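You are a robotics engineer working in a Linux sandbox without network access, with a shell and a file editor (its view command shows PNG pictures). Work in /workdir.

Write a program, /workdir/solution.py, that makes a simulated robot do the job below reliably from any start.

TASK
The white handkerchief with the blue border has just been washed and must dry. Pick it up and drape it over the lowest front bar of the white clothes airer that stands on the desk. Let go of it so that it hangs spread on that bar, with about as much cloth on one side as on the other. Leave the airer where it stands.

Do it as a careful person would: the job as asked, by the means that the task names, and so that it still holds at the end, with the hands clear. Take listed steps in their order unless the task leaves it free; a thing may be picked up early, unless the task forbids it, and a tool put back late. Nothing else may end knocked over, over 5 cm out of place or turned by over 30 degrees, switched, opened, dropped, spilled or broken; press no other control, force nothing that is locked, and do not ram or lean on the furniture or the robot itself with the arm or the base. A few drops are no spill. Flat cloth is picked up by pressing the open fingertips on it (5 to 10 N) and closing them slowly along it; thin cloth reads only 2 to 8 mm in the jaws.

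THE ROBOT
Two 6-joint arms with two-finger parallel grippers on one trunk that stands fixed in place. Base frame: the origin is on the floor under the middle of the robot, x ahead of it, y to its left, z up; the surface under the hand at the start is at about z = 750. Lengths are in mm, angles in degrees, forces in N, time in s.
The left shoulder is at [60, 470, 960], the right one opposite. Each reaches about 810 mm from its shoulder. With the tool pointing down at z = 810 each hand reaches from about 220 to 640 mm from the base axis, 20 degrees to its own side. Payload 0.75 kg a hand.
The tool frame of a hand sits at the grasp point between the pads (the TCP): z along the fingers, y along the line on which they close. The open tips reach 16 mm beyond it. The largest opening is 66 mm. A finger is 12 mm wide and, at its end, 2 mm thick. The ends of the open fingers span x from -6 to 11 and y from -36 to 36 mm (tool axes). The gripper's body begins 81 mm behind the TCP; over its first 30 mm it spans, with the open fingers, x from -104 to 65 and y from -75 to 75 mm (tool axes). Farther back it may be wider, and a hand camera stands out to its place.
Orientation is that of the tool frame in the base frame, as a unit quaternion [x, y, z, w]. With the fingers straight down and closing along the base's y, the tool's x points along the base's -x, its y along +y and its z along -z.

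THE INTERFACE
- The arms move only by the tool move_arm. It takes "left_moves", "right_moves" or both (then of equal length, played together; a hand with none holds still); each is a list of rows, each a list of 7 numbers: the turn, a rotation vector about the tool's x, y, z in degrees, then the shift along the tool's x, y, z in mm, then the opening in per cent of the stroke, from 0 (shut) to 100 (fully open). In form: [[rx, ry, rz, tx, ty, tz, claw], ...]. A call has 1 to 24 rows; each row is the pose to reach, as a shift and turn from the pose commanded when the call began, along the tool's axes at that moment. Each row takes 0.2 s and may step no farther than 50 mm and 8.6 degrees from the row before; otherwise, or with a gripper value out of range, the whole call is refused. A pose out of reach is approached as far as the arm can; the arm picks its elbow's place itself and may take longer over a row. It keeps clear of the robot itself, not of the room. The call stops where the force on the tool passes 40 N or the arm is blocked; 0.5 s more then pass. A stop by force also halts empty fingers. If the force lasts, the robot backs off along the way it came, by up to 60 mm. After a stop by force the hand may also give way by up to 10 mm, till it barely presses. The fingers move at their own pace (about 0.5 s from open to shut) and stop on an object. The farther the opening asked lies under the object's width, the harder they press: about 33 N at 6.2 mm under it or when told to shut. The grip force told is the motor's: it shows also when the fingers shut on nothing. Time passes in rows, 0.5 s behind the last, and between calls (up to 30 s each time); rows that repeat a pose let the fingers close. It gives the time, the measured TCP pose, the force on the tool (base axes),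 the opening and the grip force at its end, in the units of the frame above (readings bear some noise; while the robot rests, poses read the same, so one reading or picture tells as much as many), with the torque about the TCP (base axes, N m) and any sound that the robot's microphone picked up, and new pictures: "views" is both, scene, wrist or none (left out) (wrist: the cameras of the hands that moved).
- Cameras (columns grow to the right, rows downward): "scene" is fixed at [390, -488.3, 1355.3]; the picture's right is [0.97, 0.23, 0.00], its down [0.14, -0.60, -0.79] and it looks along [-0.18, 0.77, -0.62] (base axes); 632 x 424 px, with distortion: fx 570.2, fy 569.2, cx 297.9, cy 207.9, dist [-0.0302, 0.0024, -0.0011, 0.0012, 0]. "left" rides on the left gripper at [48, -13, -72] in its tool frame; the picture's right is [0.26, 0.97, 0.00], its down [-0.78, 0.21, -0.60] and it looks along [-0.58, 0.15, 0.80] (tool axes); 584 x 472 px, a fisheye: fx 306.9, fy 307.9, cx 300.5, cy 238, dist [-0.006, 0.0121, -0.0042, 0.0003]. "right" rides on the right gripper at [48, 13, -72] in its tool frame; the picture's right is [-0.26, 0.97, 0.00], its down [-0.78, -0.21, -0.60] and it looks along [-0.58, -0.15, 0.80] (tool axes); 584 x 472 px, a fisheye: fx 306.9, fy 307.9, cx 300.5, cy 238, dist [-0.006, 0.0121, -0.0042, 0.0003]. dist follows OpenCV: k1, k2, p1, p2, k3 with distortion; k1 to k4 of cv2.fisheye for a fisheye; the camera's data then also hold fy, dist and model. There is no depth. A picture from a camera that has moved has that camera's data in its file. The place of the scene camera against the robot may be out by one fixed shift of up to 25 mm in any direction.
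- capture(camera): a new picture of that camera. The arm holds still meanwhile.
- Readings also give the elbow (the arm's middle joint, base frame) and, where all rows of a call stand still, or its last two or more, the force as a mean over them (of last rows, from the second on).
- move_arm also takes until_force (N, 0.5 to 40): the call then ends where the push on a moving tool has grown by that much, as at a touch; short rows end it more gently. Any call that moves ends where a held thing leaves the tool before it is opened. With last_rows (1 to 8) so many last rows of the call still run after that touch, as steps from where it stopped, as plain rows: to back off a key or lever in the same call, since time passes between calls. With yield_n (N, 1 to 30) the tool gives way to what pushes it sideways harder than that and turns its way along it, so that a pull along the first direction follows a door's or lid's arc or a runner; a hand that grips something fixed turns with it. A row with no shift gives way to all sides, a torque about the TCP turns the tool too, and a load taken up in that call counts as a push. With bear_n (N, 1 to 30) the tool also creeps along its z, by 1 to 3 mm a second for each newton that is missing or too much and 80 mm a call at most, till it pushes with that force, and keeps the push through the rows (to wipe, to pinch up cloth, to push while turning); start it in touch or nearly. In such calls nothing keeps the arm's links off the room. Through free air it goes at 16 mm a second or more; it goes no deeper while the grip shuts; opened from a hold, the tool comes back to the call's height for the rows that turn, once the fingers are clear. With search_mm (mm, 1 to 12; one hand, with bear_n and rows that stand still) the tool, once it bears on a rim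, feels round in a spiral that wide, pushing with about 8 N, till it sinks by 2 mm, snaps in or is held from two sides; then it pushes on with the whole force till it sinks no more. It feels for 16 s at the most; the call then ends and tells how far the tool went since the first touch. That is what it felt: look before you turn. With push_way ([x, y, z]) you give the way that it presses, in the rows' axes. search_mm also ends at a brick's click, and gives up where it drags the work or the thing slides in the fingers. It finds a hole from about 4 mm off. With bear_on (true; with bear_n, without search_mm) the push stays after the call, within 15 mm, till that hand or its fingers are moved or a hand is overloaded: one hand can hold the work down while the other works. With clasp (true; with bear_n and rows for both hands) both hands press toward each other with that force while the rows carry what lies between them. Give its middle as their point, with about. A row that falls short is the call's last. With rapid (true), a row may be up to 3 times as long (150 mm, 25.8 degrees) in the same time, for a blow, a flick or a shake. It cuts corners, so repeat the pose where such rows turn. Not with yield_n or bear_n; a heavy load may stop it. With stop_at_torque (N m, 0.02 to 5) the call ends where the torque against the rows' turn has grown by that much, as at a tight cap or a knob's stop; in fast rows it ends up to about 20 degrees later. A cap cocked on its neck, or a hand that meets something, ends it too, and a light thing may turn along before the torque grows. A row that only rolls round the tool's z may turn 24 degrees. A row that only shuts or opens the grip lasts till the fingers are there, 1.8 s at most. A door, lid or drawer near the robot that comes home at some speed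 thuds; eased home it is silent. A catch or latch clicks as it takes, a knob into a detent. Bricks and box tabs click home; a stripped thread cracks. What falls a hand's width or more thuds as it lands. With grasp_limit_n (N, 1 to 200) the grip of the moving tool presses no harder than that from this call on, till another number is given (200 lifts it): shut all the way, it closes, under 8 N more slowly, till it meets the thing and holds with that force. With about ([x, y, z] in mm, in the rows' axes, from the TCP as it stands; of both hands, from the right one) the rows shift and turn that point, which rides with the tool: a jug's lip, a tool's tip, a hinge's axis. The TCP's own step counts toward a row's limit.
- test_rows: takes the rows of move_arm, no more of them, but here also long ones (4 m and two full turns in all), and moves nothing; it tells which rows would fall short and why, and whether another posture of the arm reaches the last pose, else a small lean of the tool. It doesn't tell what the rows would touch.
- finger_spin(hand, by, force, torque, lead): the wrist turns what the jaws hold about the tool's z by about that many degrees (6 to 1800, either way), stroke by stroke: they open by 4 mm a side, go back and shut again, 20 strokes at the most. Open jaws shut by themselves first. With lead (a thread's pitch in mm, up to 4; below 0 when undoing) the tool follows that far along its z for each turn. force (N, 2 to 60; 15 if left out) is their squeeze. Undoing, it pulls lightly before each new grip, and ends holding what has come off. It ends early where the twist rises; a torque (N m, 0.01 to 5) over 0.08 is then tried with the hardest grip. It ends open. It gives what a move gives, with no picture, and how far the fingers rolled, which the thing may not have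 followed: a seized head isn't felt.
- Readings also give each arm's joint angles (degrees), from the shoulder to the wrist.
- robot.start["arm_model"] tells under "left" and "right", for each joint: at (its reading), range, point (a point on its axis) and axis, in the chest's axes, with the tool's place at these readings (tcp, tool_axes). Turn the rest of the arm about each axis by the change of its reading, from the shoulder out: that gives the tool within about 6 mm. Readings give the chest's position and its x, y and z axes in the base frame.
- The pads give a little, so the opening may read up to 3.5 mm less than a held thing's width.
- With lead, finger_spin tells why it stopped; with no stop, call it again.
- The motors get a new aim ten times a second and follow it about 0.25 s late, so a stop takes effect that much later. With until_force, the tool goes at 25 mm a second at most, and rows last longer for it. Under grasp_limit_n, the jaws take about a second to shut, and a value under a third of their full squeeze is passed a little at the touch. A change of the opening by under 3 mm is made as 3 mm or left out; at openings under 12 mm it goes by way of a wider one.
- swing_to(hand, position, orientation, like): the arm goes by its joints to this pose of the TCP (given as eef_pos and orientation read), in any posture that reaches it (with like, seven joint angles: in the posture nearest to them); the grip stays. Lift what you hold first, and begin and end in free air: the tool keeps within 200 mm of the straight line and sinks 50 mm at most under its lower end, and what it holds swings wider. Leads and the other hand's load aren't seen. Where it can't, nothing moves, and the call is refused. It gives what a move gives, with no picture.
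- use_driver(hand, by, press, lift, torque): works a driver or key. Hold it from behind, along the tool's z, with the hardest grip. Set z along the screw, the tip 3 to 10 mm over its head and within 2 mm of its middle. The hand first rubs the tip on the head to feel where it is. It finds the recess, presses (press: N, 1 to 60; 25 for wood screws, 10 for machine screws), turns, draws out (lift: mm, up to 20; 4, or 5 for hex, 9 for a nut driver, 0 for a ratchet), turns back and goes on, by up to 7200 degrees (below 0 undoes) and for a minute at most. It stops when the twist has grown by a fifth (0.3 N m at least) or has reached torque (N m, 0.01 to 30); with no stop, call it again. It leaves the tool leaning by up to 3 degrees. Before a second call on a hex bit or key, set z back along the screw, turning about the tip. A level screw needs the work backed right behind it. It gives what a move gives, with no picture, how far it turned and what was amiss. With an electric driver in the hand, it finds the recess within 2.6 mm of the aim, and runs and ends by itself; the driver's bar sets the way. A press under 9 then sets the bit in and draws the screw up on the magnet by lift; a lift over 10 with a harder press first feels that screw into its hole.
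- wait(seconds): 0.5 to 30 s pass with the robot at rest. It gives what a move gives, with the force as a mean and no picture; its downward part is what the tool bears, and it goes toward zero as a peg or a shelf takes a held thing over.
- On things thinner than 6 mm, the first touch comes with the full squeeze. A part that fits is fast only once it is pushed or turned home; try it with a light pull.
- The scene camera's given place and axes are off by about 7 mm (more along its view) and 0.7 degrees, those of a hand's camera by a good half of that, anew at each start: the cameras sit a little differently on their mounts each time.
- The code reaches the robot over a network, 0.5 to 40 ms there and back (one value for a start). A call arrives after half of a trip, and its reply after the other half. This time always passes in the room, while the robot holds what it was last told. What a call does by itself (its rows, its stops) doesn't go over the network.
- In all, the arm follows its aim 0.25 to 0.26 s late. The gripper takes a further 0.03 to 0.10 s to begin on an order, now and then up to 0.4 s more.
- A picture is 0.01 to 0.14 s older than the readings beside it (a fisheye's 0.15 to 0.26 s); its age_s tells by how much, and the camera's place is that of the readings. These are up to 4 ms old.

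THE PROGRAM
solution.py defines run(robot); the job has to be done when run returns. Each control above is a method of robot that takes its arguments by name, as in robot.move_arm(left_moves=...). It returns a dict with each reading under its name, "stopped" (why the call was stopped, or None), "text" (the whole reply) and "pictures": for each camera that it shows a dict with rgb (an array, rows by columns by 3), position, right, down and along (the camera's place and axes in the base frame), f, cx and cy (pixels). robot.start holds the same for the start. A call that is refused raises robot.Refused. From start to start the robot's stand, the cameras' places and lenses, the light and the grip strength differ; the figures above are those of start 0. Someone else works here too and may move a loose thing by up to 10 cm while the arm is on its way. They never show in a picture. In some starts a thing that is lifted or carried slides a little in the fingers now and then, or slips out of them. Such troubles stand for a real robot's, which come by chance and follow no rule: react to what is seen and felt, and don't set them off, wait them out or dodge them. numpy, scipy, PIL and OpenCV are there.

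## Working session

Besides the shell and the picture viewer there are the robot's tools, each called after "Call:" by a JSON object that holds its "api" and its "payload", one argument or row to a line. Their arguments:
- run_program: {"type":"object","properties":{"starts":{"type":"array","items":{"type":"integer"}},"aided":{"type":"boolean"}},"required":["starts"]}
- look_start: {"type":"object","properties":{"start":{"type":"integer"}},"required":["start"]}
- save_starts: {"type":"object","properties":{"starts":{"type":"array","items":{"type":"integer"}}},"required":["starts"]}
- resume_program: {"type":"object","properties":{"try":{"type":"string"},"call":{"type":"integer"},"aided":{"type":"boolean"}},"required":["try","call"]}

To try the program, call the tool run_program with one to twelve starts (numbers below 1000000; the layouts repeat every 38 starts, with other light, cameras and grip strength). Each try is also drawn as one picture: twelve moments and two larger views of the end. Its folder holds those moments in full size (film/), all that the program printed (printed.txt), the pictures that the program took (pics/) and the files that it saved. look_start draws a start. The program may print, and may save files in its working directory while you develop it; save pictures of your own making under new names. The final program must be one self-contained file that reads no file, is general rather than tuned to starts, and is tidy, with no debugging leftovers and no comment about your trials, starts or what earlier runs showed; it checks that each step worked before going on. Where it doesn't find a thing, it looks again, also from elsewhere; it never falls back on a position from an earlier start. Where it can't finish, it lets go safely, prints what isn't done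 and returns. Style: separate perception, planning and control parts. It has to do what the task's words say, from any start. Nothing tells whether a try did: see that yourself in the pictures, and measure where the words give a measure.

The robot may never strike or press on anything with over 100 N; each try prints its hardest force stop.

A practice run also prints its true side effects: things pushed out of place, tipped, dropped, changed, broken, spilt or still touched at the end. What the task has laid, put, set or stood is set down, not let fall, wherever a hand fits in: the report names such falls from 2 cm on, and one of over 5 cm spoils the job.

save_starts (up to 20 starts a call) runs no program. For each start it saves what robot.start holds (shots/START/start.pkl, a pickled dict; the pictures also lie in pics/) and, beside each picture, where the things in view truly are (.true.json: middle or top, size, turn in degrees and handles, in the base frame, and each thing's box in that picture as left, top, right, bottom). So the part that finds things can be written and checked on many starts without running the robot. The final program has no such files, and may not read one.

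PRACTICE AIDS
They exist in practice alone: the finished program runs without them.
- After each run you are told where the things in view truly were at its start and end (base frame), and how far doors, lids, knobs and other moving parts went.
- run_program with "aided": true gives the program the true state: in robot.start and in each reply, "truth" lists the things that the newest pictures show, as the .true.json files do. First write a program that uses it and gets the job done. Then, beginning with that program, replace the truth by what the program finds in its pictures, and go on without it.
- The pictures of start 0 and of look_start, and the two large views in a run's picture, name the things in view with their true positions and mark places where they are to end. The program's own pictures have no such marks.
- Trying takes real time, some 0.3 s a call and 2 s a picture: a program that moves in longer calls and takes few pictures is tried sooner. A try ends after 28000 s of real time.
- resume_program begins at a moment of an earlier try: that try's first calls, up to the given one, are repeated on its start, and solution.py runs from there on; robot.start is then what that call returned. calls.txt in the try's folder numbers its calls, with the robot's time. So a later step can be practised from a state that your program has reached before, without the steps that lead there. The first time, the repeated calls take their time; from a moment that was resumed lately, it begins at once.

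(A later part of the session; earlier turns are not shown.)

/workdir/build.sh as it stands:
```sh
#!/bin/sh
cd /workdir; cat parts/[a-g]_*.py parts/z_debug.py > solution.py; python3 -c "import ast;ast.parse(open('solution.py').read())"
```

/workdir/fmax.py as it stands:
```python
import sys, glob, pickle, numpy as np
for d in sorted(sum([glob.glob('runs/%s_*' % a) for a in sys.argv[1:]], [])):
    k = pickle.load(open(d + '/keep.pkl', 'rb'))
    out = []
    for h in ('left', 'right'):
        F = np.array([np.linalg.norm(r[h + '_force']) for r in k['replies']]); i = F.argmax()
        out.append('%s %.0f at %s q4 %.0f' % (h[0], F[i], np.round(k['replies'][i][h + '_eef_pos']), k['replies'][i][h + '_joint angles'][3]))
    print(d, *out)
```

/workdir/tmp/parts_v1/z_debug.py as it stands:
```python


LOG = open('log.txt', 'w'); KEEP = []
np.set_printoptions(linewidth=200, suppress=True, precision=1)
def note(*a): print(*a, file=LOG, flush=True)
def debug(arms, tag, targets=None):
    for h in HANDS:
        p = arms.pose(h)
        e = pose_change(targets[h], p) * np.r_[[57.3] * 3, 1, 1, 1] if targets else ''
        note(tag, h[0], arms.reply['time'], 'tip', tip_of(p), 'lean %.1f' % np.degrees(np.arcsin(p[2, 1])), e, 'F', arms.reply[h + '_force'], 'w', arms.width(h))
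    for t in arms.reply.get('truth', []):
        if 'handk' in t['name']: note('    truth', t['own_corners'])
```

```bash
cd /workdir; cat parts/f_*.py parts/g_*.py parts/z_*.py
```

```text
# ------------------------------------------------------------------- control

OPEN, AJAR, SHUT = 100.0, 60.0, 0.0
STROKE = 66.0
CLAW_STEP = 6.0
TURN_STEP = np.radians(7.0)
MAX_ROWS = 24
FINGER_THICKNESS = 2.0
HELD_WIDTH = 0.7
PRESS_FORCE = 8.0
ARM_STIFFNESS = 0.8
ROCK = 3.5
INWARD_SLIDE = 12.0


class Arms:
    """Moves both hands to true poses, allowing for the joint offsets that the survey has found."""

    def __init__(self, robot):
        self.robot, self.reply = robot, robot.start
        self.chains = {hand: Chain(robot.start, hand) for hand in HANDS}
        self.survey = Survey(self.chains)
        self.aims = {hand: self._read_pose(hand) for hand in HANDS}
        self.claw = min(OPEN, OPEN * self.width("left") / STROKE)
        self.trims = {}

    def pose(self, hand):
        return self.chains[hand].correction(self._angles(hand), self.survey.offsets(hand))[0] @ self._read_pose(hand)

    def tip(self, hand):
        return tip_of(self.pose(hand))

    def lean(self, hand):
        """By how many radians the line between the fingertips rises to the left."""
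        return np.arcsin(self.pose(hand)[2, 1])

    def width(self, hand):
        return self.reply[hand + "_grip_width"]

    def lift_force(self, hand):
        return self.reply[hand + "_force"][2]

    def holds(self, hand):
        return self.width(hand) > HELD_WIDTH

    def move(self, *waypoints, step=30.0, claw=None, rest=0):
        """Take the hands through waypoints ({hand: pose}), step mm a row, and reach the opening claw on the way."""
        self._play(self._plan_rows(waypoints, step, claw, rest))

    def look(self, waypoint, step=30.0, claw=None):
        """Move, come to rest and return both hand cameras' views."""
        self._play(self._plan_rows([waypoint], step, claw, 2), views="wrist")
        return [View(hand, self.reply["pictures"][hand], self._angles(hand)) for hand in HANDS]

    def grip(self, claw):
        """Change the opening where the hands are and let the fingers finish."""
        self._play([(self.aims, 0.5 * (self.claw + claw))] + [(self.aims, claw)] * 4)

    def trim(self, hand, change):
        """Add a turn and shift to this hand's later commands, against the joints' sag and friction."""
        self.trims[hand] = self.trims.get(hand, 0.0) + change

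    def drop_trims(self):
        self.trims = {}

    def _angles(self, hand):
        return self.chains[hand].angles(self.reply[hand + "_joint angles"])

    def _read_pose(self, hand):
        rotation = Rotation.from_quat(self.reply[hand + "_orientation"]).as_matrix()
        return make_pose(rotation, self.reply[hand + "_eef_pos"])

    def _command(self, hand, pose):
        chain, offsets = self.chains[hand], self.survey.offsets(hand)
        angles = chain.inverse(pose, self._angles(hand) + offsets) - offsets
        return changed(np.linalg.inv(chain.correction(angles, offsets)[0]) @ pose, self.trims.get(hand, np.zeros(6)))

    def _plan_rows(self, waypoints, step, claw, rest):
        """Rows as (aims, opening)."""
        claw = self.claw if claw is None else claw
        fewest = max(1.0, abs(claw - self.claw) / CLAW_STEP / len(waypoints))
        aims = [self.aims]
        for waypoint in waypoints:
            start = aims[-1]
            changes = {hand: pose_change(start[hand], self._command(hand, waypoint[hand])) for hand in HANDS}
            turn, shift = np.linalg.norm(np.reshape(list(changes.values()), (-1, 2, 3)), axis=2).max(axis=0)
            count = int(np.ceil(max(turn / TURN_STEP, shift / step, fewest)))
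            aims += [{hand: changed(start[hand], changes[hand] * k / count) for hand in HANDS}
                     for k in range(1, count + 1)]
        rows = list(zip(aims, np.linspace(self.claw, claw, len(aims))))[1:]
        return rows + rows[-1:] * rest

    def _play(self, rows, **last_call):
        while rows:
            chunk, rows = rows[:MAX_ROWS], rows[MAX_ROWS:]
            moves = {hand + "_moves": [self._row(hand, aims[hand], claw) for aims, claw in chunk] for hand in HANDS}
            try:
                self.reply = self.robot.move_arm(**moves, **({} if rows else last_call))
            except self.robot.Refused as refusal:
                raise Setback(f"a move was refused: {refusal}") from refusal
            record(self)
            if self.reply["stopped"]:
                rows = self._take_stop(chunk) + rows
            else:
                self.aims, self.claw = chunk[-1]

    def _take_stop(self, rows):
        """The rows still to play if the cloth has only shifted between the fingers; other stops are setbacks."""
        self.aims = {hand: self._read_pose(hand) for hand in HANDS}
        shift = re.search(r"row (\d+).*held thing", self.reply["stopped"])
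        note('STOP', self.reply["stopped"], [self.width(h) for h in HANDS])
        if shift and len(rows) > 1 and all(self.holds(hand) for hand in HANDS):
            return rows[min(int(shift[1]), len(rows) - 1):]
        raise Setback(f"a move was {self.reply['stopped']}")

    def _row(self, hand, pose, claw):
        relative = np.linalg.inv(self.aims[hand]) @ pose
        turn = Rotation.from_matrix(relative[:3, :3]).as_rotvec(degrees=True)
        return [float(value) for value in (*turn, *relative[:3, 3], claw)]


def check_arrived(arms, poses):
    for hand, pose in poses.items():
        if np.linalg.norm(arms.tip(hand) - tip_of(pose)) > 30.0:
            raise Setback(f"the {hand} hand fell short of its place")


def go_back(arms, route, step):
    """Return to the start of a route of waypoints from the leg that the hands are on."""
    here = np.ravel([arms.tip(hand) for hand in HANDS])
    places = np.array([np.ravel([tip_of(poses[hand]) for hand in HANDS]) for poses in route])
    legs = np.diff(places, axis=0, append=places[-1:])
    shares = np.clip(np.sum((here - places) * legs, axis=1) / (np.sum(legs ** 2, axis=1) + 1e-9), 0.0, 1.0)
    leg = np.linalg.norm(places + shares[:, None] * legs - here, axis=1).argmin()
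    arms.move(*route[leg::-1], step=step)


def let_go(arms, route):
    """Open the hands and withdraw them along a route that begins at home."""
    arms.drop_trims()
    for _ in range(3):
        try:
            arms.grip(max(arms.claw, AJAR))
            go_back(arms, route, step=14.0)
            check_arrived(arms, route[0])
            return
        except Setback as setback:
            print("While withdrawing:", setback)
    raise Failure("the hands could not be drawn clear")


def press_on_cloth(arms, pinches):
    """Set the open fingertips on the cloth, trimming the commands until they press with PRESS_FORCE."""
    hover = poses_at(pinches, up=14.0)
    arms.move(poses_at(pinches, up=35.0), hover, step=8.0, rest=1)
    check_arrived(arms, hover)
    debug(arms, 'hover', hover)
    free_force = {hand: arms.lift_force(hand) for hand in pinches}
    for hand, pinch in pinches.items():
        arms.trim(hand, pose_change(arms.pose(hand), pinch.pose(up=8.0)))
    for _ in range(4):
        arms.move(poses_at(pinches), step=2.5, rest=1)
        debug(arms, 'press')
        missing = {hand: PRESS_FORCE - (arms.lift_force(hand) - free_force[hand]) for hand in pinches}
        if max(missing.values()) < 2.0:
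            return
        for hand, force in missing.items():
            arms.trim(hand, np.r_[np.zeros(3), -UP * np.clip(force, 0.0, PRESS_FORCE) / ARM_STIFFNESS])
    raise Setback("the fingertips did not meet the desk")


def feel_level(arms, pinches):
    """The leans at which both fingers touch: rocked away from that to either side, a pressing hand rises."""
    felt = {hand: [] for hand in pinches}
    for rock in (ROCK, -ROCK):
        arms.move(poses_at(pinches, rock=rock), rest=1)
        for hand in pinches:
            felt[hand].append((arms.lean(hand), arms.tip(hand)[2]))
    levels = {}
    for hand in pinches:
        (low_lean, low_z), (high_lean, high_z) = sorted(felt[hand])
        level = 0.5 * (low_lean + high_lean) + (low_z - high_z) / (arms.width(hand) + FINGER_THICKNESS)
        levels[hand] = np.clip(level, low_lean, high_lean)
    note('levels', {h: round(float(np.degrees(v)), 2) for h, v in levels.items()})
    return levels


def level_fingers(arms, pinches):
    levels = feel_level(arms, pinches)
    for _ in range(4):
        arms.move(poses_at(pinches), rest=1)
        errors = {hand: levels[hand] - arms.lean(hand) for hand in pinches}
        note('   off level', np.degrees(list(errors.values())).round(2).tolist())
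        if max(map(abs, errors.values())) < np.radians(0.3):
            return
        for hand, error in errors.items():
            arms.trim(hand, np.r_[error * heading_axes(pinches[hand].heading)[0], np.zeros(3)])


def pinch_cloth(arms, pinches):
    """Shut the hands on a fold each. Returns the pinches as made.

    The hands slide inward as they begin to shut, so that their inner fingers do not pull the cloth from each other.
    """
    press_on_cloth(arms, pinches)
    level_fingers(arms, pinches)
    slid = poses_at(pinches, inward=INWARD_SLIDE)
    arms.move(slid, slid, claw=SHUT, rest=2)
    debug(arms, 'shut')
    arms.drop_trims()
    return {hand: replace(pinch, point=arms.tip(hand)) for hand, pinch in pinches.items()}


def set_down(arms, pinches):
    """Put the pinched folds on the desk and smooth them out with the opening fingers."""
    press_on_cloth(arms, pinches)
    arms.move(poses_at(pinches, inward=-2.0 * INWARD_SLIDE), claw=OPEN, rest=1)
    arms.drop_trims()
    arms.move(poses_at(pinches, inward=-INWARD_SLIDE, up=35.0), step=14.0)


def carry(arms, pinches, waypoints):
    """Lift the cloth and carry it through the waypoints. If that fails, lay it back where it was taken."""
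    path = [poses_at(pinches, back=15.0, up=25.0)] + waypoints
    try:
        for waypoint in path:
            arms.move(waypoint, step=11.0)
            debug(arms, 'carry', waypoint)
            for hand in pinches:
                if not arms.holds(hand):
                    raise Setback(f"the {hand} hand does not hold the handkerchief")
            check_arrived(arms, waypoint)
    except Setback:
        go_back(arms, path, step=11.0)
        set_down(arms, pinches)
        raise


# ------------------------------------------------------------------- the job

ATTEMPTS = 6


def draw_hands_in(arms):
    """Bring the hands back to the robot, clear of the airer."""
    poses = {hand: arms.pose(hand) for hand in HANDS}
    arms.move({hand: shifted(pose, [min(BAR_LOOKS[0][0] - pose[0, 3], 0.0), 0.0, 0.0]) for hand, pose in poses.items()})


def locate_airer(arms):
    arms.survey = Survey(arms.chains)
    for looks in (BAR_LOOKS, MORE_BAR_LOOKS):
        for look in looks:
            arms.survey.add(arms.look(look_poses(*look), claw=OPEN))
        arms.survey.solve()
        note('survey', np.bincount(arms.survey.bar_of + 1), np.degrees(arms.survey.heading).round(1))
        airer = find_airer(arms.survey, [])
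        if airer:
            return airer
    raise Setback("the airer's lowest front bar was not found")


def locate_cloth(arms):
    views = []
    for look in CLOTH_LOOKS:
        views += arms.look(look_poses(*look))
        cloth = find_cloth(views, arms.survey)
        if cloth:
            return cloth
    raise Setback("the handkerchief's far corners were not found")


def close_in(arms, cloth, airer, route):
    """Come up to the far corners, looking again on the way. Returns the cloth and the airer as seen last."""
    for back in (150.0, 65.0):
        pinches = plan_pinches(cloth, airer)
        route.append(poses_at(pinches, back=back))
        views = [view for view in arms.look(route[-1], step=20.0) if view.hand in pinches]
        arms.survey.add(views)
        arms.survey.refine()
        airer, cloth = find_airer(arms.survey, views), refine_cloth(cloth, views, arms.survey)
        if airer is None or cloth is None:
            raise Setback(f"the {'handkerchief' if airer else 'airer'} is not where it was seen")
    return cloth, airer


def hang_up(arms, cloth, airer):
    """One attempt, which ends with the hands open and at home."""
    route = [HOME]
    try:
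        cloth, airer = close_in(arms, cloth, airer, route)
        pinches = plan_pinches(cloth, airer)
        note('airer', airer.middle.round(), np.degrees(airer.heading).round(1), airer.half_length, 'cloth', cloth.corners, round(cloth.size), round(cloth.span), [(p.tilt, p.hem_margin) for p in pinches.values()])
        keep(errors=arms.survey.errors, heading=arms.survey.heading, airer=vars(airer), cloth=vars(cloth))
        route.append(poses_at(pinches))
        pinches = pinch_cloth(arms, pinches)
        if not ready_to_drape(pinches):
            moved = plan_drag(cloth, airer, pinches)
            carry(arms, pinches, [poses_at(moved, up=25.0)])
            route = [HOME, poses_at(moved, back=100.0), poses_at(moved)]
            set_down(arms, moved)
            raise Setback("the handkerchief first had to be drawn out from the airer")
        waypoints = plan_drape(cloth, airer, pinches)
        route += waypoints
        carry(arms, pinches, waypoints)
        route = [HOME] + waypoints[1:]
    finally:
        let_go(arms, route)


def inspect(arms, cloth, airer):
    """Check by eye that the cloth hangs spread and evenly on the bar."""
    views = [view for look in DRAPE_LOOKS for view in arms.look(look_poses(*look), claw=OPEN)]
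    width, near_length = measure_drape(views, arms.survey, airer)
    spread, near_share = width / cloth.size, near_length / cloth.size
    report = f"{spread:.0%} of its width lies on the bar, {near_share:.0%} of its length on the near side"
    if spread < 0.3:
        raise Setback("the handkerchief did not stay on the bar")
    if spread < 0.8 or not 0.38 < near_share < 0.62:
        raise Failure(f"the handkerchief hangs unevenly: {report}")
    print(f"Done, the handkerchief hangs: {report}.")


def run(robot):
    arms = Arms(robot)
    try:
        draw_hands_in(arms)
        size = 0.0
        for _ in range(ATTEMPTS):
            try:
                airer, cloth = locate_airer(arms), locate_cloth(arms)
                size = cloth.size = max(size, cloth.size)
                hang_up(arms, cloth, airer)
                inspect(arms, cloth, airer)
                return
            except Setback as setback:
                print("Starting over:", setback)
                note('SETBACK', setback)
        raise Failure("the handkerchief does not hang on the bar")
    except (Setback, Failure) as trouble:
        print("Not done:", trouble)


LOG = open('log.txt', 'w'); KEEP = {'replies': []}
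np.set_printoptions(linewidth=200, suppress=True, precision=1)
def note(*a): print(*a, file=LOG, flush=True)
def keep(**k):
    import pickle
    KEEP.update(k); pickle.dump(KEEP, open('keep.pkl', 'wb'))
def bare(r):
    r = dict(r); r['pictures'] = {c: {k: v for k, v in p.items() if k != 'rgb'} for c, p in (r.get('pictures') or {}).items()}
    return r
def record(arms):
    KEEP['replies'].append(bare(arms.reply)); keep(start=bare(arms.robot.start))
def arms_here(arms): return {h: arms.pose(h) for h in HANDS}
def debug(arms, tag, targets=None):
    for h in HANDS:
        p = arms.pose(h)
        e = pose_change(targets[h], p) * np.r_[[57.3] * 3, 1, 1, 1] if targets else ''
        note(tag, h[0], arms.reply['time'], 'tip', tip_of(p), 'lean %.1f' % np.degrees(np.arcsin(p[2, 1])), e, 'F', arms.reply[h + '_force'], 'w', arms.width(h))
```

```bash
cd /workdir; cat parts/b_*.py parts/c_*.py parts/d_*.py; ./build.sh
```

```text
# ---------------------------------------------------------------- perception

class View:
    """A hand camera's picture, with the camera's pose and the joint angles as read."""

    def __init__(self, hand, picture, angles):
        self.hand, self.angles, self.lens = hand, angles, picture
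        self.rgb = np.ascontiguousarray(picture["rgb"], np.uint8)
        axes = np.transpose([picture["right"], picture["down"], picture["along"]])
        self.pose = make_pose(axes, picture["position"])
        light = cv2.GaussianBlur(self.rgb.max(axis=2), (0, 0), 1.2)
        self.lit = ndimage.binary_erosion(light > 0.42 * np.percentile(light, 85)).astype(np.uint8)

    def sample(self, image, rays):
        """Values of an image of this view along a grid of rays in the camera's axes."""
        radius = np.hypot(rays[..., 0], rays[..., 1]) + 1e-9
        angle = np.arctan2(radius, rays[..., 2])
        bend = 1.0 + sum(k * angle ** (2 * i + 2) for i, k in enumerate(self.lens["dist"]))
        scale = np.where(angle < 1.5, angle * bend, 10.0) / radius
        columns = self.lens["cx"] + self.lens["f"] * scale * rays[..., 0]
        rows = self.lens["cy"] + self.lens["fy"] * scale * rays[..., 1]
        return cv2.remap(image, columns.astype(np.float32), rows.astype(np.float32), cv2.INTER_LINEAR)


@dataclass
class Streak:
    """A straight white line across a view; rays and ends are in the camera's axes."""
    view: View
    rays: np.ndarray
    ends: np.ndarray
    strength: float


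RISE_STEP = np.radians(0.2)
SWEEP_STEP = 0.01


def ridge_map(whiteness, lit):
    """How much each cell outshines those above and below it, and at which half-width."""
    best, widths = np.zeros_like(whiteness), np.zeros_like(whiteness)
    for half in (1, 2, 3, 5, 8):
        flank = max(1, half // 3)
        gap = half + flank + 2
        core = cv2.blur(whiteness, (1, 2 * half + 1))
        beside = cv2.blur(whiteness, (1, 2 * flank + 1))
        above, below = core - np.roll(beside, gap, 0), core - np.roll(beside, -gap, 0)
        weaker = np.minimum(above, below)
        ridge = np.where(weaker > 0.05, 0.5 * weaker + 0.25 * (above + below), 0.0)
        ridge *= cv2.erode(lit, np.ones((2 * (gap + flank) + 1, 1), np.uint8))
        widths[ridge > best] = half
        best = np.maximum(best, ridge)
    return best, widths


def strongest_line(rise, sweep, weight):
    """Hough vote: which ridge points lie on the best-supported straight line."""
    most, members = 0.0, np.zeros(len(rise), bool)
    for slant in np.arange(-0.3, 0.3, 0.003):
        cells = np.round((rise - np.arcsin(slant * sweep) + np.pi) / RISE_STEP).astype(int)
        votes = np.convolve(np.bincount(cells, weight), [0.5, 1, 1, 1, 0.5], "same")
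        if votes.max() > most:
            most, members = votes.max(), np.abs(cells - votes.argmax()) <= 2
    return members


def find_streaks(view):
    """The white lines that run roughly from left to right in front of the robot."""
    rise, sweep = np.meshgrid(np.arange(-1.4, 1.05, RISE_STEP), np.arange(-1.5, 1.5, SWEEP_STEP), indexing="ij")
    rays = unit(np.stack([np.cos(rise), sweep, np.sin(rise)], axis=-1)) @ view.pose[:3, :3]
    colour = view.sample(cv2.GaussianBlur(view.rgb.astype(np.float32), (0, 0), 0.6), rays)
    ridge, widths = ridge_map(np.log(colour.min(axis=2) + 10.0), view.sample(view.lit, rays))
    grey = np.ptp(colour, axis=2) < 0.25 * colour.max(axis=2)
    crest = grey & (ridge > 0.1) & (ridge >= cv2.dilate(ridge, np.ones((9, 1), np.uint8)))
    crest &= cv2.blur(cv2.dilate(crest.astype(np.float32), np.ones((5, 1), np.uint8)), (7, 1)) > 0.8
    rise, sweep, rays, widths = rise[crest], sweep[crest], rays[crest], widths[crest]
    weight = np.minimum(ridge[crest] / 0.3, 1.0)

    streaks, free = [], np.ones(len(rays), bool)
    while free.sum() > 20 and len(streaks) < 10:
        members = free.copy()
        members[free] = strongest_line(rise[free], sweep[free], weight[free])
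        if members.sum() < 20:
            break
        free_before = free.copy()
        free &= ~members
        for _ in range(3):
            middle, along, normal = np.linalg.svd(rays[members] * weight[members, None], full_matrices=False)[2]
            miss = np.abs(rays @ normal) * np.hypot(1.0, sweep) / RISE_STEP
            members = free_before & (miss < 1.5 + 0.15 * widths)
        free &= miss > 4.0 + np.median(widths[members])
        middle *= np.sign(middle[2])
        spread = np.std(rays[members] @ along)
        ends = unit(np.array([middle - spread * along, middle + spread * along]))
        streaks.append(Streak(view, rays[members], ends, weight[members].sum() * SWEEP_STEP))
    return streaks


@dataclass
class Sights:
    """Streaks as seen along the bars: camera places (ahead, up), each line's rise and slant in radians."""
    places: np.ndarray
    rise: np.ndarray
    slant: np.ndarray

    def misses(self, bars):
        """How far each streak passes by each bar, in tolerances; nearer bars get a wider angle."""
        reach = bars[:, None] - self.places
        miss = np.abs(np.arctan2(reach[..., 1], reach[..., 0]) - self.rise) + 0.5 * np.abs(self.slant)
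        return miss / (np.radians(0.6) + 4.0 / np.linalg.norm(reach, axis=2))

    def crossings(self):
        """Where pairs of streaks meet, as far as a bar could be there."""
        a, b = np.nonzero(self.rise[:, None] - self.rise > 0.1)
        gap = self.places[b] - self.places[a]
        distance = gap[:, 1] * np.cos(self.rise[b]) - gap[:, 0] * np.sin(self.rise[b])
        distance /= np.sin(self.rise[a] - self.rise[b])
        points = self.places[a] + distance[:, None] * np.c_[np.cos(self.rise[a]), np.sin(self.rise[a])]
        return points[(distance > 80.0) & (distance < 900.0) & (points[:, 1] > DESK_Z + 50.0)]


def match_streaks(misses, view_numbers):
    """For each streak the bar that it shows, or -1. A view shows a bar once at most."""
    bar_of = np.full(len(view_numbers), -1)
    for bar, miss in enumerate(misses):
        for number in np.unique(view_numbers):
            open_misses = np.where((view_numbers == number) & (bar_of < 0), miss, np.inf)
            if open_misses.min() < 1.0:
                bar_of[open_misses.argmin()] = bar
    return bar_of


def vote_bars(sights, strengths, view_numbers):
    """The bars that more than half of the views agree on, and their total support."""
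    candidates = sights.crossings()
    support = strengths * np.clip(1.0 - sights.misses(candidates) ** 2, 0.0, None)
    first_of_view = np.unique(view_numbers, return_index=True)[1]
    bars, total = [], 0.0
    while len(candidates) and len(bars) < 6:
        by_view = np.maximum.reduceat(support, first_of_view, axis=1)
        score = by_view.sum(axis=1) * ((by_view > 0).mean(axis=1) > 0.5)
        best = score.argmax()
        if score[best] < 1.0:
            break
        bars.append(candidates[best])
        total += score[best]
        support[:, support[best] > 0] = 0.0
    return np.reshape(bars, (-1, 2)), total


class Survey:
    """Fits the airer's level, parallel bars and the errors of both arms' readings to the streaks seen.

    An arm's errors are its six joint offsets and the turn and shift of its camera on the mount.
    """

    SPREAD = np.r_[np.radians([1.0, 1.0, 1.0, 3.0, 3.0, 3.0, 0.3, 0.3, 0.3]), 2.0, 2.0, 2.0]
    HEADING_SPREAD = np.radians(10.0)
    NOISE = np.radians(0.15)

    def __init__(self, chains):
        self.chains = chains
        self.views, self.streaks = [], []
        self.view_numbers = np.zeros(0, int)
        self.errors = {hand: np.zeros(12) for hand in HANDS}
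        self.heading = 0.0
        self.bars = np.zeros((0, 2))
        self.bar_of = np.zeros(0, int)

    def offsets(self, hand):
        return self.errors[hand][:6]

    def camera(self, view):
        """Where the camera of a view truly was."""
        return self._cameras([view], self.errors)[0]

    def streaks_of(self, bar):
        return [streak for streak, number in zip(self.streaks, self.bar_of) if number == bar]

    def add(self, views):
        for view in views:
            found = find_streaks(view)
            self.view_numbers = np.r_[self.view_numbers, np.full(len(found), len(self.views))]
            self.streaks += found
            self.views.append(view)

    def solve(self):
        """Fit from scratch. The streaks' slant gives the hands' roll and yaw; their pitch is searched for."""
        self.bars, self.bar_of = np.zeros((0, 2)), np.full(len(self.streaks), -1)
        if len(self.streaks) < 10:
            return
        self._adjust(10.0)
        self._adjust(3.0)
        sights = self._sights(self.errors, self.heading)
        strengths = np.array([streak.strength for streak in self.streaks])
        from_left = np.array([streak.view.hand == "left" for streak in self.streaks])
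        pitches = np.radians(np.arange(-6.4, 6.5, 0.8))
        trials = [Sights(sights.places, sights.rise + np.where(from_left, left, right), sights.slant)
                  for left in pitches for right in pitches]
        votes = [vote_bars(trial, strengths, self.view_numbers) for trial in trials]
        best = np.argmax([total for _, total in votes])
        self.bars = votes[best][0]
        self.bar_of = match_streaks(trials[best].misses(self.bars), self.view_numbers)
        self._adjust(10.0)
        self.refine()

    def refine(self):
        for looseness in (2.0, 1.0):
            misses = self._sights(self.errors, self.heading).misses(self.bars)
            self.bar_of = match_streaks(misses, self.view_numbers)
            self._adjust(looseness)

    def _cameras(self, views, errors):
        poses = np.array([view.pose for view in views])
        for hand in HANDS:
            own = [i for i, view in enumerate(views) if view.hand == hand]
            if own:
                error = errors[hand]
                angles = np.array([views[i].angles for i in own])
                mount = make_pose(Rotation.from_rotvec(error[6:9]).as_matrix(), error[9:])
                poses[own] = self.chains[hand].correction(angles, error[:6]) @ poses[own] @ mount
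        return poses

    def _sights(self, errors, heading):
        cameras = self._cameras(self.views, errors)[self.view_numbers]
        plane = np.transpose([heading_axes(heading)[0], UP])
        ends = np.einsum("nij,nkj->nki", cameras[:, :3, :3], [streak.ends for streak in self.streaks]) @ plane
        rise = np.arctan2(ends[..., 1], ends[..., 0])
        return Sights(cameras[:, :3, 3] @ plane, rise.mean(axis=1), 0.5 * (rise[:, 1] - rise[:, 0]))

    def _adjust(self, looseness):
        """Least squares over errors, heading and bars; misses beyond looseness count for less."""
        known = self.bar_of >= 0
        weight = np.sqrt([min(streak.strength, 1.0) for streak in self.streaks]) / self.NOISE
        scale = np.r_[self.SPREAD, self.SPREAD, self.HEADING_SPREAD, np.full(self.bars.size, 10.0)]

        def unpack(x):
            x = x * scale
            return {"left": x[:12], "right": x[12:24]}, x[24], x[25:].reshape(-1, 2)

        def residuals(x):
            errors, heading, bars = unpack(x)
            sights = self._sights(errors, heading)
            reach = bars[self.bar_of[known]] - sights.places[known]
            passing = np.arctan2(reach[:, 1], reach[:, 0]) - sights.rise[known]
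            miss = np.r_[sights.slant * weight, passing * weight[known]]
            return np.r_[miss / (1.0 + (miss / (1.5 * looseness)) ** 2) ** 0.4, x[:25]]

        x = np.r_[self.errors["left"], self.errors["right"], self.heading, self.bars.ravel()] / scale
        self.errors, self.heading, self.bars = unpack(least_squares(residuals, x, max_nfev=20, ftol=1e-4).x)


@dataclass
class Airer:
    """The lowest front bar: its middle, the heading across it, and half its length."""
    middle: np.ndarray
    heading: float
    half_length: float
    other_bars: np.ndarray

    def point(self, ahead, left, up):
        forward, leftward = heading_axes(self.heading)
        return self.middle + ahead * forward + left * leftward + up * UP

    def local(self, point):
        """A point as (ahead, left, up) from the bar's middle."""
        return (point - self.middle) @ np.transpose([*heading_axes(self.heading), UP])


def longest_run(flags):
    """The indices of the longest stretch of true flags; short gaps are bridged."""
    stretches, count = ndimage.label(ndimage.binary_closing(flags, np.ones(3)))
    return np.flatnonzero(stretches == (np.bincount(stretches)[1:].argmax() + 1 if count else -1))


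def find_airer(survey, views):
    """The airer, or None unless its lowest front bar is well established and shows in all these views."""
    if len(survey.bars) < 3:
        return None
    lowest = np.flatnonzero(survey.bars[:, 1] < survey.bars[:, 1].min() + 60.0)
    bar = lowest[survey.bars[lowest, 0].argmin()]
    streaks = survey.streaks_of(bar)
    if survey.bars[bar, 0] > survey.bars[:, 0].min() + 30.0 or len(streaks) < 6:
        return None
    if not set(views) <= {streak.view for streak in streaks}:
        return None

    forward, leftward = heading_axes(survey.heading)
    centre = survey.bars[bar, 0] * forward + survey.bars[bar, 1] * UP
    edges = np.arange(-800.0, 801.0, 10.0)
    sightings = np.zeros(len(edges) - 1)
    for streak in streaks:
        camera = survey.camera(streak.view)
        rays = streak.rays @ camera[:3, :3].T
        distance = np.linalg.norm(np.cross(centre - camera[:3, 3], leftward))
        along = camera[:3, 3] @ leftward + distance * (rays @ leftward) / np.hypot(rays @ forward, rays @ UP)
        sightings += np.histogram(along, edges)[0] > 0
    cells = longest_run(sightings >= 3)
    if not len(cells):
        return None
    right, left = edges[cells[0]], edges[cells[-1] + 1]
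    others = np.delete(survey.bars, bar, axis=0) - survey.bars[bar]
    return Airer(centre + 0.5 * (left + right) * leftward, survey.heading, 0.5 * (left - right), others)


DESK_CELL = 2.0
DESK_CELLS = np.stack(np.meshgrid(np.arange(185.0, 720.0, DESK_CELL), np.arange(-500.0, 500.0, DESK_CELL),
                                  [DESK_Z + 1.0], indexing="ij"), axis=-1)[:, :, 0]


def look_at(points, view, survey):
    """A view's colours at a grid of points, and which of the points it shows."""
    camera = survey.camera(view)
    rays = (points - camera[:3, 3]) @ camera[:3, :3]
    shown = view.sample(cv2.erode(view.lit, np.ones((3, 3), np.uint8)), rays) > 0
    return view.sample(view.rgb, rays).astype(float), shown


def warmth(colour):
    return (colour[..., 0] - colour[..., 2]) / (colour[..., 0] + colour[..., 2] + 1.0)


def classify(points, views, survey):
    """For a grid of points: is there no wood behind it in any view, is it white, is it shown at all."""
    wood, white, shown = np.zeros((3, *points.shape[:2]), bool)
    for view in views:
        desk, desk_shown = look_at(DESK_CELLS[::3, ::3], view, survey)
        if not desk_shown.any():
            continue
        colour, here = look_at(points, view, survey)
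        coolness = np.percentile(warmth(desk[desk_shown]), 75) - warmth(colour)
        wood |= here & (coolness < 0.15)
        white |= here & (coolness > 0.15) & (coolness < 0.38)
        shown |= here
    return shown & ~wood, white & ~wood, shown


def cloth_region(views, survey):
    """The desk cells behind the largest mostly white patch, and the cells that are shown."""
    covered, white, shown = classify(DESK_CELLS, views, survey)
    solid = cv2.morphologyEx(covered.astype(np.uint8), cv2.MORPH_OPEN, np.ones((15, 15), np.uint8))
    patches, count = ndimage.label(solid)
    if not count:
        return np.zeros_like(shown), shown
    merit = ndimage.sum(np.where(white, 1.0, -1.0), patches, np.arange(1, count + 1))
    patch = (patches == merit.argmax() + 1) & (merit.max() * DESK_CELL ** 2 > 2500.0)
    return ndimage.binary_dilation(patch, iterations=5, mask=covered), shown


def far_corner(region, shown, hand, heading):
    """The cloth's far corner on one hand's side, or None where it is not in plain sight."""
    if not region.any():
        return None
    forward, leftward = heading_axes(heading)
    cells = DESK_CELLS[region]
    corner = cells[np.argsort(cells @ (forward + SIDE[hand] * leftward))[-3:]].mean(axis=0)
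    around = np.linalg.norm(DESK_CELLS - corner, axis=2) < 10.0
    return corner if shown[around].mean() > 0.9 else None


@dataclass
class Cloth:
    """The square handkerchief: its far corner on each hand's side, and its size when it lies flat."""
    corners: dict
    size: float

    @property
    def span(self):
        return np.linalg.norm(self.corners["left"] - self.corners["right"])

    @property
    def heading(self):
        edge = self.corners["left"] - self.corners["right"]
        return np.arctan2(-edge[0], edge[1])


def find_cloth(views, survey):
    """The cloth on the desk, or None if its far corners do not both show."""
    region, shown = cloth_region(views, survey)
    corners = {hand: far_corner(region, shown, hand, survey.heading) for hand in HANDS}
    if any(corner is None for corner in corners.values()):
        return None
    span = np.linalg.norm(corners["left"] - corners["right"])
    return Cloth(corners, span) if span > 200.0 else None


def refine_cloth(cloth, views, survey):
    """Corners from their own hands' close views; None if one is no longer about where it was."""
    corners = dict(cloth.corners)
    for view in views:
        corner = far_corner(*cloth_region([view], survey), view.hand, cloth.heading)
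        if corner is None or np.linalg.norm(corner - cloth.corners[view.hand]) > 25.0:
            return None
        corners[view.hand] = corner
    return Cloth(corners, cloth.size)


def measure_drape(views, survey, airer):
    """How wide the cloth hangs on the bar, and how long it is on the robot's side."""
    height = airer.middle[2] - DESK_Z
    down, out = np.arange(15.0, height, 5.0), np.arange(0.0, 200.0, 5.0)
    profile = [(10.0, 15.0)] + [(0.0, -drop) for drop in down] + [(-reach, -height) for reach in out]
    sagging = 0.7 * np.hypot(out, height) + 0.3 * (out + height)
    lengths = np.r_[0.0, down, sagging]
    lefts = np.arange(-airer.half_length - 30.0, airer.half_length + 30.0, 5.0)
    points = np.array([[airer.point(ahead, left, up) for left in lefts] for ahead, up in profile])
    covered = classify(points, views, survey)[0]
    cells = np.cumprod(covered[1:], axis=0).sum(axis=0)
    hanging = longest_run(~covered[0] & (cells >= 3))
    return (5.0 * len(hanging), np.median(lengths[cells[hanging]])) if len(hanging) else (0.0, 0.0)
```

Call:
{"api": "run_program", "payload": {
  "starts": [34,35,37]
}}

```text
start 34: the program ran to its end; ended at 69 s after 31 calls; force stops 0; side effects: none; picture: runs/025_start34/film.png
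truly, at the start (base frame, mm): white handkerchief middle [292.0, -49.0, 750.0], its own corners [[142.0, 93.0, 721.0], [147.0, -207.0, 742.0], [451.0, -192.0, 751.0], [428.0, 118.0, 751.0]], 93% lying open
truly, at the end (base frame, mm): white handkerchief middle [441.0, -20.0, 805.0], its own corners [[367.0, 134.0, 754.0], [364.0, -165.0, 753.0], [495.0, -163.0, 751.0], [466.0, 130.0, 754.0]], 36% lying open
truly, parts that move: lint roller drum turns from 0 (shut) to 360 (open) degrees: -0 at the start, -0 to -0 on the way, -0 at the end; blue peg arm turns from 0 (shut) to 22 (open) degrees: -0 at the start, -0 to -0 on the way, -0 at the end; red peg arm turns from 0 (shut) to 22 (open) degrees: -0 at the start, -0 to -0 on the way, -0 at the end; green peg arm turns from 0 (shut) to 22 (open) degrees: -0 at the start, -0 to -0 on the way, -0 at the end
Done, the handkerchief hangs: 101% of its width lies on the bar, 51% of its length on the near side.

start 35: the program ran to its end; ended at 67 s after 32 calls; force stops 0; side effects: none; picture: runs/025_start35/film.png
truly, at the start (base frame, mm): white handkerchief middle [292.0, -49.0, 750.0], its own corners [[142.0, 93.0, 721.0], [147.0, -207.0, 742.0], [451.0, -192.0, 751.0], [428.0, 118.0, 751.0]], 93% lying open; blue check shirt middle [602.0, 367.0, 767.0], its own corners (two of the hem, then the upper outer ends) [[647.0, 188.0, 761.0], [792.0, 419.0, 753.0], [679.0, 493.0, 754.0], [498.0, 238.0, 751.0]], the middle of its top edge [708.0, 302.0, 751.0], 32% lying open; spray bottle trigger middle [667.0, -451.0, 975.0], turned to -0.0 degrees (shut 0.0, open 20.0)
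truly, at the end (base frame, mm): white handkerchief middle [445.0, -21.0, 805.0], its own corners [[386.0, 136.0, 751.0], [382.0, -168.0, 752.0], [492.0, -175.0, 751.0], [500.0, 136.0, 753.0]], 38% lying open
truly, parts that move: spray bottle trigger turns from 0 (shut) to 20 (open) degrees: -0 at the start, -0 to -0 on the way, -0 at the end; lint roller drum turns from 0 (shut) to 360 (open) degrees: -0 at the start, -0 to -0 on the way, -0 at the end; blue peg arm turns from 0 (shut) to 22 (open) degrees: -0 at the start, -0 to -0 on the way, -0 at the end; red peg arm turns from 0 (shut) to 22 (open) degrees: -0 at the start, -0 to -0 on the way, -0 at the end; green peg arm turns from 0 (shut) to 22 (open) degrees: -0 at the start, -0 to -0 on the way, -0 at the end
Done, the handkerchief hangs: 102% of its width lies on the bar, 48% of its length on the near side.

start 37: the program ran to its end; ended at 66 s after 31 calls; force stops 0; side effects: none; picture: runs/025_start37/film.png
truly, at the start (base frame, mm): white handkerchief middle [292.0, -49.0, 750.0], its own corners [[142.0, 93.0, 721.0], [147.0, -207.0, 742.0], [451.0, -192.0, 751.0], [428.0, 118.0, 751.0]], 93% lying open; spray bottle trigger middle [667.0, -451.0, 975.0], turned to -0.0 degrees (shut 0.0, open 20.0); clothes airer middle [645.0, -120.0, 1399.0], turned -90.0 degrees
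truly, at the end (base frame, mm): white handkerchief middle [440.0, -9.0, 805.0], its own corners [[371.0, 149.0, 753.0], [355.0, -151.0, 753.0], [491.0, -153.0, 751.0], [476.0, 147.0, 753.0]], 39% lying open
truly, parts that move: spray bottle trigger turns from 0 (shut) to 20 (open) degrees: -0 at the start, -0 to -0 on the way, -0 at the end; lint roller drum turns from 0 (shut) to 360 (open) degrees: -0 at the start, -0 to -0 on the way, -0 at the end; blue peg arm turns from 0 (shut) to 22 (open) degrees: -0 at the start, -0 to -0 on the way, -0 at the end; red peg arm turns from 0 (shut) to 22 (open) degrees: -0 at the start, -0 to -0 on the way, -0 at the end; green peg arm turns from 0 (shut) to 22 (open) degrees: -0 at the start, -0 to -0 on the way, -0 at the end
Done, the handkerchief hangs: 101% of its width lies on the bar, 53% of its length on the near side.
```

```bash
cd /workdir; for s in 34 35 37; do echo == $s; cat runs/025_start$s/log.txt | cut -c1-220; done | head -150; python3 fmax.py 025
```

```text
== 34
survey [22  8 10  8  9  8  8] 0.0
airer [ 457. -119.  874.] 0.1 290.0 cloth {'left': array([443. , 121.3, 751. ]), 'right': array([ 466.3, -192. ,  751. ])} 306 314 [(37.0, 28.0), (37.0, 28.0)]
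hover l 23.8 tip [416.8  75.3 769.9] lean 0.1 [ 0.   0.1 -0.1 -1.5 -0.   4.9] F [-7.4, 10.3, 6.2] w 66.0
hover r 23.8 tip [ 433.9 -150.   768.6] lean -0.2 [-0.2  0.1 -0.  -1.2  0.2  3.6] F [-9.7, -9.2, 6.2] w 66.0
press l 26.5 tip [422.3  70.5 756.6] lean -0.4  F [-9.1, 9.7, 15.3] w 66.0
press r 26.5 tip [ 438.6 -148.2  752.7] lean 0.3  F [-8.5, -8.3, 12.2] w 66.0
press l 27.4 tip [422.5  70.4 756.6] lean -0.5  F [-8.1, 9.1, 14.6] w 66.0
press r 27.4 tip [ 439.6 -147.6  752.5] lean 0.2  F [-10.7, -9.1, 16.3] w 66.0
levels {'left': -0.06, 'right': 0.27}
   off level [1.39, -0.48]
   off level [0.09, -0.03]
shut l 41.2 tip [425.   56.  756.5] lean -0.3  F [-1.1, 1.1, 11.6] w 4.6
shut r 41.2 tip [ 439.8 -131.3  752.8] lean 0.8  F [-2.4, -1.3, 11.0] w 2.0
carry l 43.2 tip [413.6  55.5 780.4] lean 0.9 [  0.8   0.8  -0.2  -2.1  -0.1 -13.1] F [4.0, -6.7, -8.4] w 1.9
carry r 43.2 tip [ 428.2 -129.9  779.4] lean -0.4 [ -0.4   0.4   0.5  -2.6   2.2 -10.4] F [7.9, 12.0, -9.6] w 2.0
carry l 45.4 tip [370.7  68.9 839.2] lean 0.6 [ 0.6  0.1 -0.1 -0.7 -1.7 -9.5] F [7.2, -15.1, -6.9] w 1.9
carry r 45.4 tip [ 369.9 -115.1  835.8] lean -1.1 [ -1.1   0.6   0.5  -1.5  -3.3 -13. ] F [0.7, 0.0, -9.4] w 2.0
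carry l 47.3 tip [376.   71.3 908.6] lean 1.0 [  1.    1.    0.1  -2.1   0.5 -15.1] F [1.0, -2.6, -8.5] w 1.9
carry r 47.3 tip [ 376.6 -112.9  909.6] lean -1.4 [ -1.4   0.8   0.2  -1.8  -1.1 -14.1] F [0.5, -0.1, -9.1] w 2.0
carry l 48.6 tip [411.3  70.2 940.7] lean 0.6 [ 0.6  1.  -0.2 -2.8 -0.5 -9. ] F [-3.7, 3.5, -5.0] w 1.9
carry r 48.6 tip [ 411.6 -112.2  939.5] lean -0.8 [ -0.8   1.   -0.1  -2.8  -0.6 -10.2] F [-3.3, -5.5, -6.3] w 2.0
carry l 49.9 tip [446.4  71.  951.4] lean -0.3 [-0.3  0.4 -0.  -3.9  0.5  2.7] F [-8.9, 12.7, 0.4] w 1.9
carry r 49.9 tip [ 446.6 -112.7  950. ] lean -0.2 [-0.2  0.2 -0.  -4.  -1.3  1.3] F [-9.9, -13.2, -1.1] w 2.0
carry l 51.4 tip [484.2  69.3 927.5] lean -0.3 [-0.3  0.3  0.2 -2.1 -1.2  3.8] F [-5.3, 4.9, 3.3] w 1.9
carry r 51.4 tip [ 485.7 -110.   930.4] lean 0.6 [ 0.6 -0.   0.2 -0.9  1.1  6.6] F [-2.0, -3.7, 4.0] w 2.0
carry l 52.9 tip [512.2  68.8 893.7] lean -0.7 [-0.7 -0.1 -0.1 -2.2 -1.6  3.9] F [-13.2, 15.6, -0.6] w 1.9
carry r 52.9 tip [ 512.  -111.4  892.6] lean 0.0 [ 0.  -0.1  0.1 -2.7 -0.1  2.9] F [-12.5, -13.7, -0.4] w 2.0
carry l 54.2 tip [540.   69.1 876.7] lean -0.6 [-0.6  0.3 -0.4 -2.3 -1.4  3. ] F [-16.2, 17.1, -0.6] w 1.9
carry r 54.2 tip [ 540.3 -110.   876.5] lean 0.1 [ 0.1 -0.1 -0.  -2.4  1.2  2.7] F [-17.4, -16.8, -1.9] w 2.0
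carry l 55.5 tip [573.8  69.2 857.8] lean -0.6 [-0.6  0.2  0.  -2.5 -1.4  2.2] F [-22.0, 20.6, -0.5] w 1.9
carry r 55.5 tip [ 574.  -110.5  857.8] lean 0.4 [ 0.4 -0.2  0.4 -2.6  0.6  2.2] F [-21.2, -17.5, 0.4] w 2.0
== 35
survey [17  8 10  9  9  8  8] 0.2
airer [446. -83. 868.] 0.2 255.0 cloth {'left': array([421. , 115.3, 751. ]), 'right': array([ 446.3, -185.3,  751. ])} 304 302 [(37.0, 28.0), (37.0, 28.0)]
hover l 24.2 tip [398.   68.5 770.9] lean -0.2 [-0.2 -0.6 -0.   1.1 -0.5  5.9] F [-6.0, 9.3, 6.1] w 65.9
hover r 24.2 tip [ 414.1 -144.3  769.3] lean -0.1 [-0.1  0.  -0.4 -0.6 -0.4  4.3] F [-6.3, -7.8, 6.5] w 65.9
press l 27.1 tip [398.4  69.2 750. ] lean 0.0  F [-8.2, 11.2, 11.6] w 65.9
press r 27.1 tip [ 418.5 -140.8  750. ] lean 0.4  F [-4.4, -3.4, 10.5] w 65.9
press l 28.2 tip [399.9  68.3 749.6] lean -0.1  F [-7.3, 10.2, 13.5] w 65.9
press r 28.2 tip [ 420.7 -139.1  750. ] lean 0.4  F [-9.3, -10.0, 15.7] w 65.9
levels {'left': -0.25, 'right': 0.38}
   off level [0.58, -0.1]
   off level [-0.05, -0.03]
STOP stopped in row 16 (right hand): the held thing left the tool; the commanded pose is now the measured one [2.1, 7.1]
shut l 39.2 tip [400.3  50.5 749.8] lean -0.5  F [2.2, -5.4, 6.0] w 1.8
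shut r 39.2 tip [ 419.1 -122.1  749.9] lean 1.6  F [1.0, 4.8, 9.8] w 1.7
carry l 40.8 tip [388.3  51.4 774.7] lean 1.2 [  1.2   0.6  -0.1  -2.8   1.3 -12.1] F [1.8, -1.6, -9.4] w 1.8
carry r 40.8 tip [ 405.  -121.5  778.4] lean -0.1 [-0.1  0.4  0.5 -5.   1.4 -8.5] F [4.1, 9.2, -9.3] w 1.7
carry l 42.9 tip [359.7  71.1 833.1] lean 0.8 [ 0.8  0.5  0.1 -0.3 -0.6 -9.8] F [8.7, -17.4, -7.1] w 1.8
carry r 42.9 tip [ 358.1 -101.   831.1] lean -1.0 [ -1.    0.6   0.1  -2.5  -4.5 -11.9] F [0.1, 0.4, -8.2] w 1.7
carry l 44.8 tip [365.9  72.9 903.8] lean 1.5 [  1.5   0.9  -0.   -0.9   1.  -14.1] F [1.0, -1.9, -9.9] w 1.8
carry r 44.8 tip [366.2 -99.  904. ] lean -1.0 [ -1.    0.4  -0.   -1.5  -2.4 -13.9] F [-0.1, 1.7, -9.0] w 1.7
carry l 46.1 tip [398.9  71.8 932.4] lean 1.0 [  1.    1.   -0.3  -3.9  -0.1 -11.4] F [-1.9, 2.1, -7.6] w 1.8
carry r 46.1 tip [401.3 -98.3 933.7] lean -0.4 [ -0.4   0.6  -0.1  -2.3  -2.1 -10.2] F [-1.9, -2.6, -5.9] w 1.7
carry l 47.5 tip [435.3  73.4 947.8] lean -0.1 [-0.1  0.4 -0.  -3.7  1.6  4.9] F [-8.8, 12.5, -0.3] w 1.8
carry r 47.5 tip [434.7 -97.  945.4] lean 0.5 [ 0.5  0.1 -0.  -5.  -1.2  2.5] F [-8.5, -10.3, 0.3] w 1.7
carry l 48.8 tip [473.7  71.1 928.7] lean -0.8 [-0.8  0.   0.2 -1.4 -0.6 10.8] F [0.7, -3.3, 5.0] w 1.8
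carry r 48.8 tip [474.9 -95.7 924.4] lean 0.7 [ 0.7 -0.4 -0.4 -1.  -0.1  6.4] F [-3.9, -3.2, 4.9] w 1.7
carry l 50.3 tip [502.1  71.8 889.1] lean -0.6 [-0.6 -0.1 -0.1 -1.1  0.   5.1] F [-13.1, 16.0, -0.2] w 1.8
carry r 50.3 tip [501.  -97.2 888.4] lean 0.6 [ 0.6 -0.6 -0.1 -2.9 -1.7  4.5] F [-12.0, -13.1, -1.2] w 1.7
carry l 51.8 tip [528.1  71.1 872.4] lean -0.4 [-0.4 -0.1  0.1 -3.  -0.9  4.5] F [-17.8, 18.9, -2.0] w 1.8
carry r 51.8 tip [529.9 -97.4 870.8] lean 0.4 [ 0.4 -0.3 -0.2 -2.  -2.   2.9] F [-14.2, -13.5, -0.9] w 1.7
carry l 53.1 tip [560.9  72.5 855.3] lean -0.2 [-0.2 -0.2  0.  -2.8  0.3  5.4] F [-21.8, 19.8, -1.1] w 1.8
carry r 53.1 tip [563.  -96.5 852.7] lean 0.7 [ 0.7 -0.2 -0.3 -1.5 -1.3  2.7] F [-16.8, -16.4, -0.9] w 1.7
== 37
survey [22  8 10  9  8  8  8] 0.8
airer [451. -78. 877.] 0.8 255.0 cloth {'left': array([436.3, 119.3, 751. ]), 'right': array([ 469. , -185.3,  751. ])} 303 306 [(37.0, 28.0), (37.0, 28.0)]
hover l 24.3 tip [412.2  72.  770.3] lean -0.5 [-0.5 -0.2 -0.1 -1.1 -0.4  5.3] F [-6.5, 9.2, 6.4] w 66.0
hover r 24.3 tip [ 437.5 -145.   769.3] lean -0.1 [-0.1 -0.2 -0.3  1.  -0.4  4.3] F [-8.6, -8.6, 6.7] w 66.0
press l 27.3 tip [416.5  68.7 755.7] lean -0.1  F [-8.3, 9.2, 14.4] w 66.0
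press r 27.3 tip [ 440.7 -142.4  755.3] lean 0.0  F [-7.6, -7.4, 15.3] w 66.0
levels {'left': 0.1, 'right': 0.0}
   off level [0.78, -0.76]
   off level [0.22, 0.31]
   off level [0.11, 0.16]
shut l 37.4 tip [418.7  53.7 755.6] lean -0.2  F [-1.1, -0.3, 10.0] w 1.9
shut r 37.4 tip [ 438.6 -125.4  755.2] lean 0.4  F [-3.3, -2.2, 11.6] w 2.0
carry l 38.9 tip [408.3  53.6 779.4] lean 0.9 [  0.8   0.5  -0.1  -1.3   0.5 -13.2] F [4.6, -9.1, -8.4] w 1.9
carry r 38.9 tip [ 427.3 -124.4  777.9] lean -0.5 [ -0.6   0.6   0.7  -2.1   2.1 -14.3] F [6.9, 9.1, -9.5] w 2.0
carry l 41.3 tip [365.7  74.6 842.4] lean 0.7 [ 0.7  0.1  0.   1.8 -1.1 -9.5] F [7.7, -14.2, -6.7] w 1.9
carry r 41.3 tip [ 366.4 -102.5  838.8] lean -1.8 [ -1.8   0.7   0.2   0.1  -3.1 -13.1] F [0.9, -0.5, -9.3] w 2.0
carry l 43.2 tip [368.8  78.2 913.4] lean 1.3 [  1.3   0.9   0.3  -1.9   2.3 -13.4] F [0.8, -0.5, -9.1] w 1.9
carry r 43.2 tip [371.  -99.2 911.9] lean -1.9 [ -1.9   0.7   0.3  -2.3   0.2 -15. ] F [0.8, 0.5, -9.3] w 2.0
carry l 44.6 tip [404.   76.2 944.7] lean 0.2 [ 0.2  0.8  0.3 -2.6  0.1 -8.1] F [-3.8, 5.9, -5.0] w 1.9
carry r 44.6 tip [405.3 -99.9 939.3] lean -1.4 [ -1.4   0.8  -0.   -3.9  -1.2 -13.5] F [-0.8, -2.1, -7.4] w 2.0
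carry l 45.9 tip [440.1  77.7 955.8] lean -0.5 [-0.5  0.3  0.1 -2.7  1.3  4. ] F [-9.1, 13.6, 0.2] w 1.9
carry r 45.9 tip [441.8 -99.5 954.3] lean -0.0 [-0.   0.1 -0.3 -3.7 -1.7  2.4] F [-9.4, -12.7, -0.6] w 2.0
carry l 47.4 tip [477.7  76.4 933.6] lean -1.0 [-1.  -0.   0.1 -1.2 -0.4  6.7] F [0.6, -3.4, 5.6] w 1.9
carry r 47.4 tip [479.9 -96.1 932.4] lean 0.3 [ 0.3 -0.2 -0.2 -1.6  1.   5.5] F [-4.0, -1.7, 3.7] w 2.0
carry l 49.1 tip [505.7  77.3 897. ] lean -0.9 [-0.8 -0.2 -0.3 -1.3  0.1  4.1] F [-13.6, 15.1, -0.3] w 1.9
carry r 49.1 tip [507.8 -96.6 896.1] lean 0.2 [ 0.2 -0.4  0.2 -1.8  0.1  3.2] F [-12.6, -14.8, -0.2] w 2.0
carry l 50.6 tip [532.4  76.1 880.1] lean -0.7 [-0.7  0.2 -0.2 -2.4 -1.6  3.2] F [-17.3, 17.3, -1.0] w 1.9
carry r 50.6 tip [534.8 -94.8 880.2] lean 0.3 [ 0.3 -0.   0.3 -2.7  1.5  3.3] F [-15.9, -15.6, -1.4] w 2.0
carry l 51.9 tip [565.4  78.1 861.9] lean -0.5 [-0.5 -0.1 -0.2 -1.6 -0.1  2.9] F [-20.6, 19.7, -0.1] w 1.9
carry r 51.9 tip [567.7 -95.1 862.7] lean 0.1 [ 0.2 -0.5  0.1 -2.   0.7  3.6] F [-19.9, -18.3, -1.0] w 2.0
runs/025_start34 l 30 at [567.  70. 867.] q4 42 r 27 at [ 566. -117.  871.] q4 58
runs/025_start35 l 29 at [560.  76. 874.] q4 49 r 23 at [ 563. -101.  872.] q4 58
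runs/025_start37 l 29 at [561.  74. 875.] q4 49 r 27 at [ 565. -104.  874.] q4 56
```

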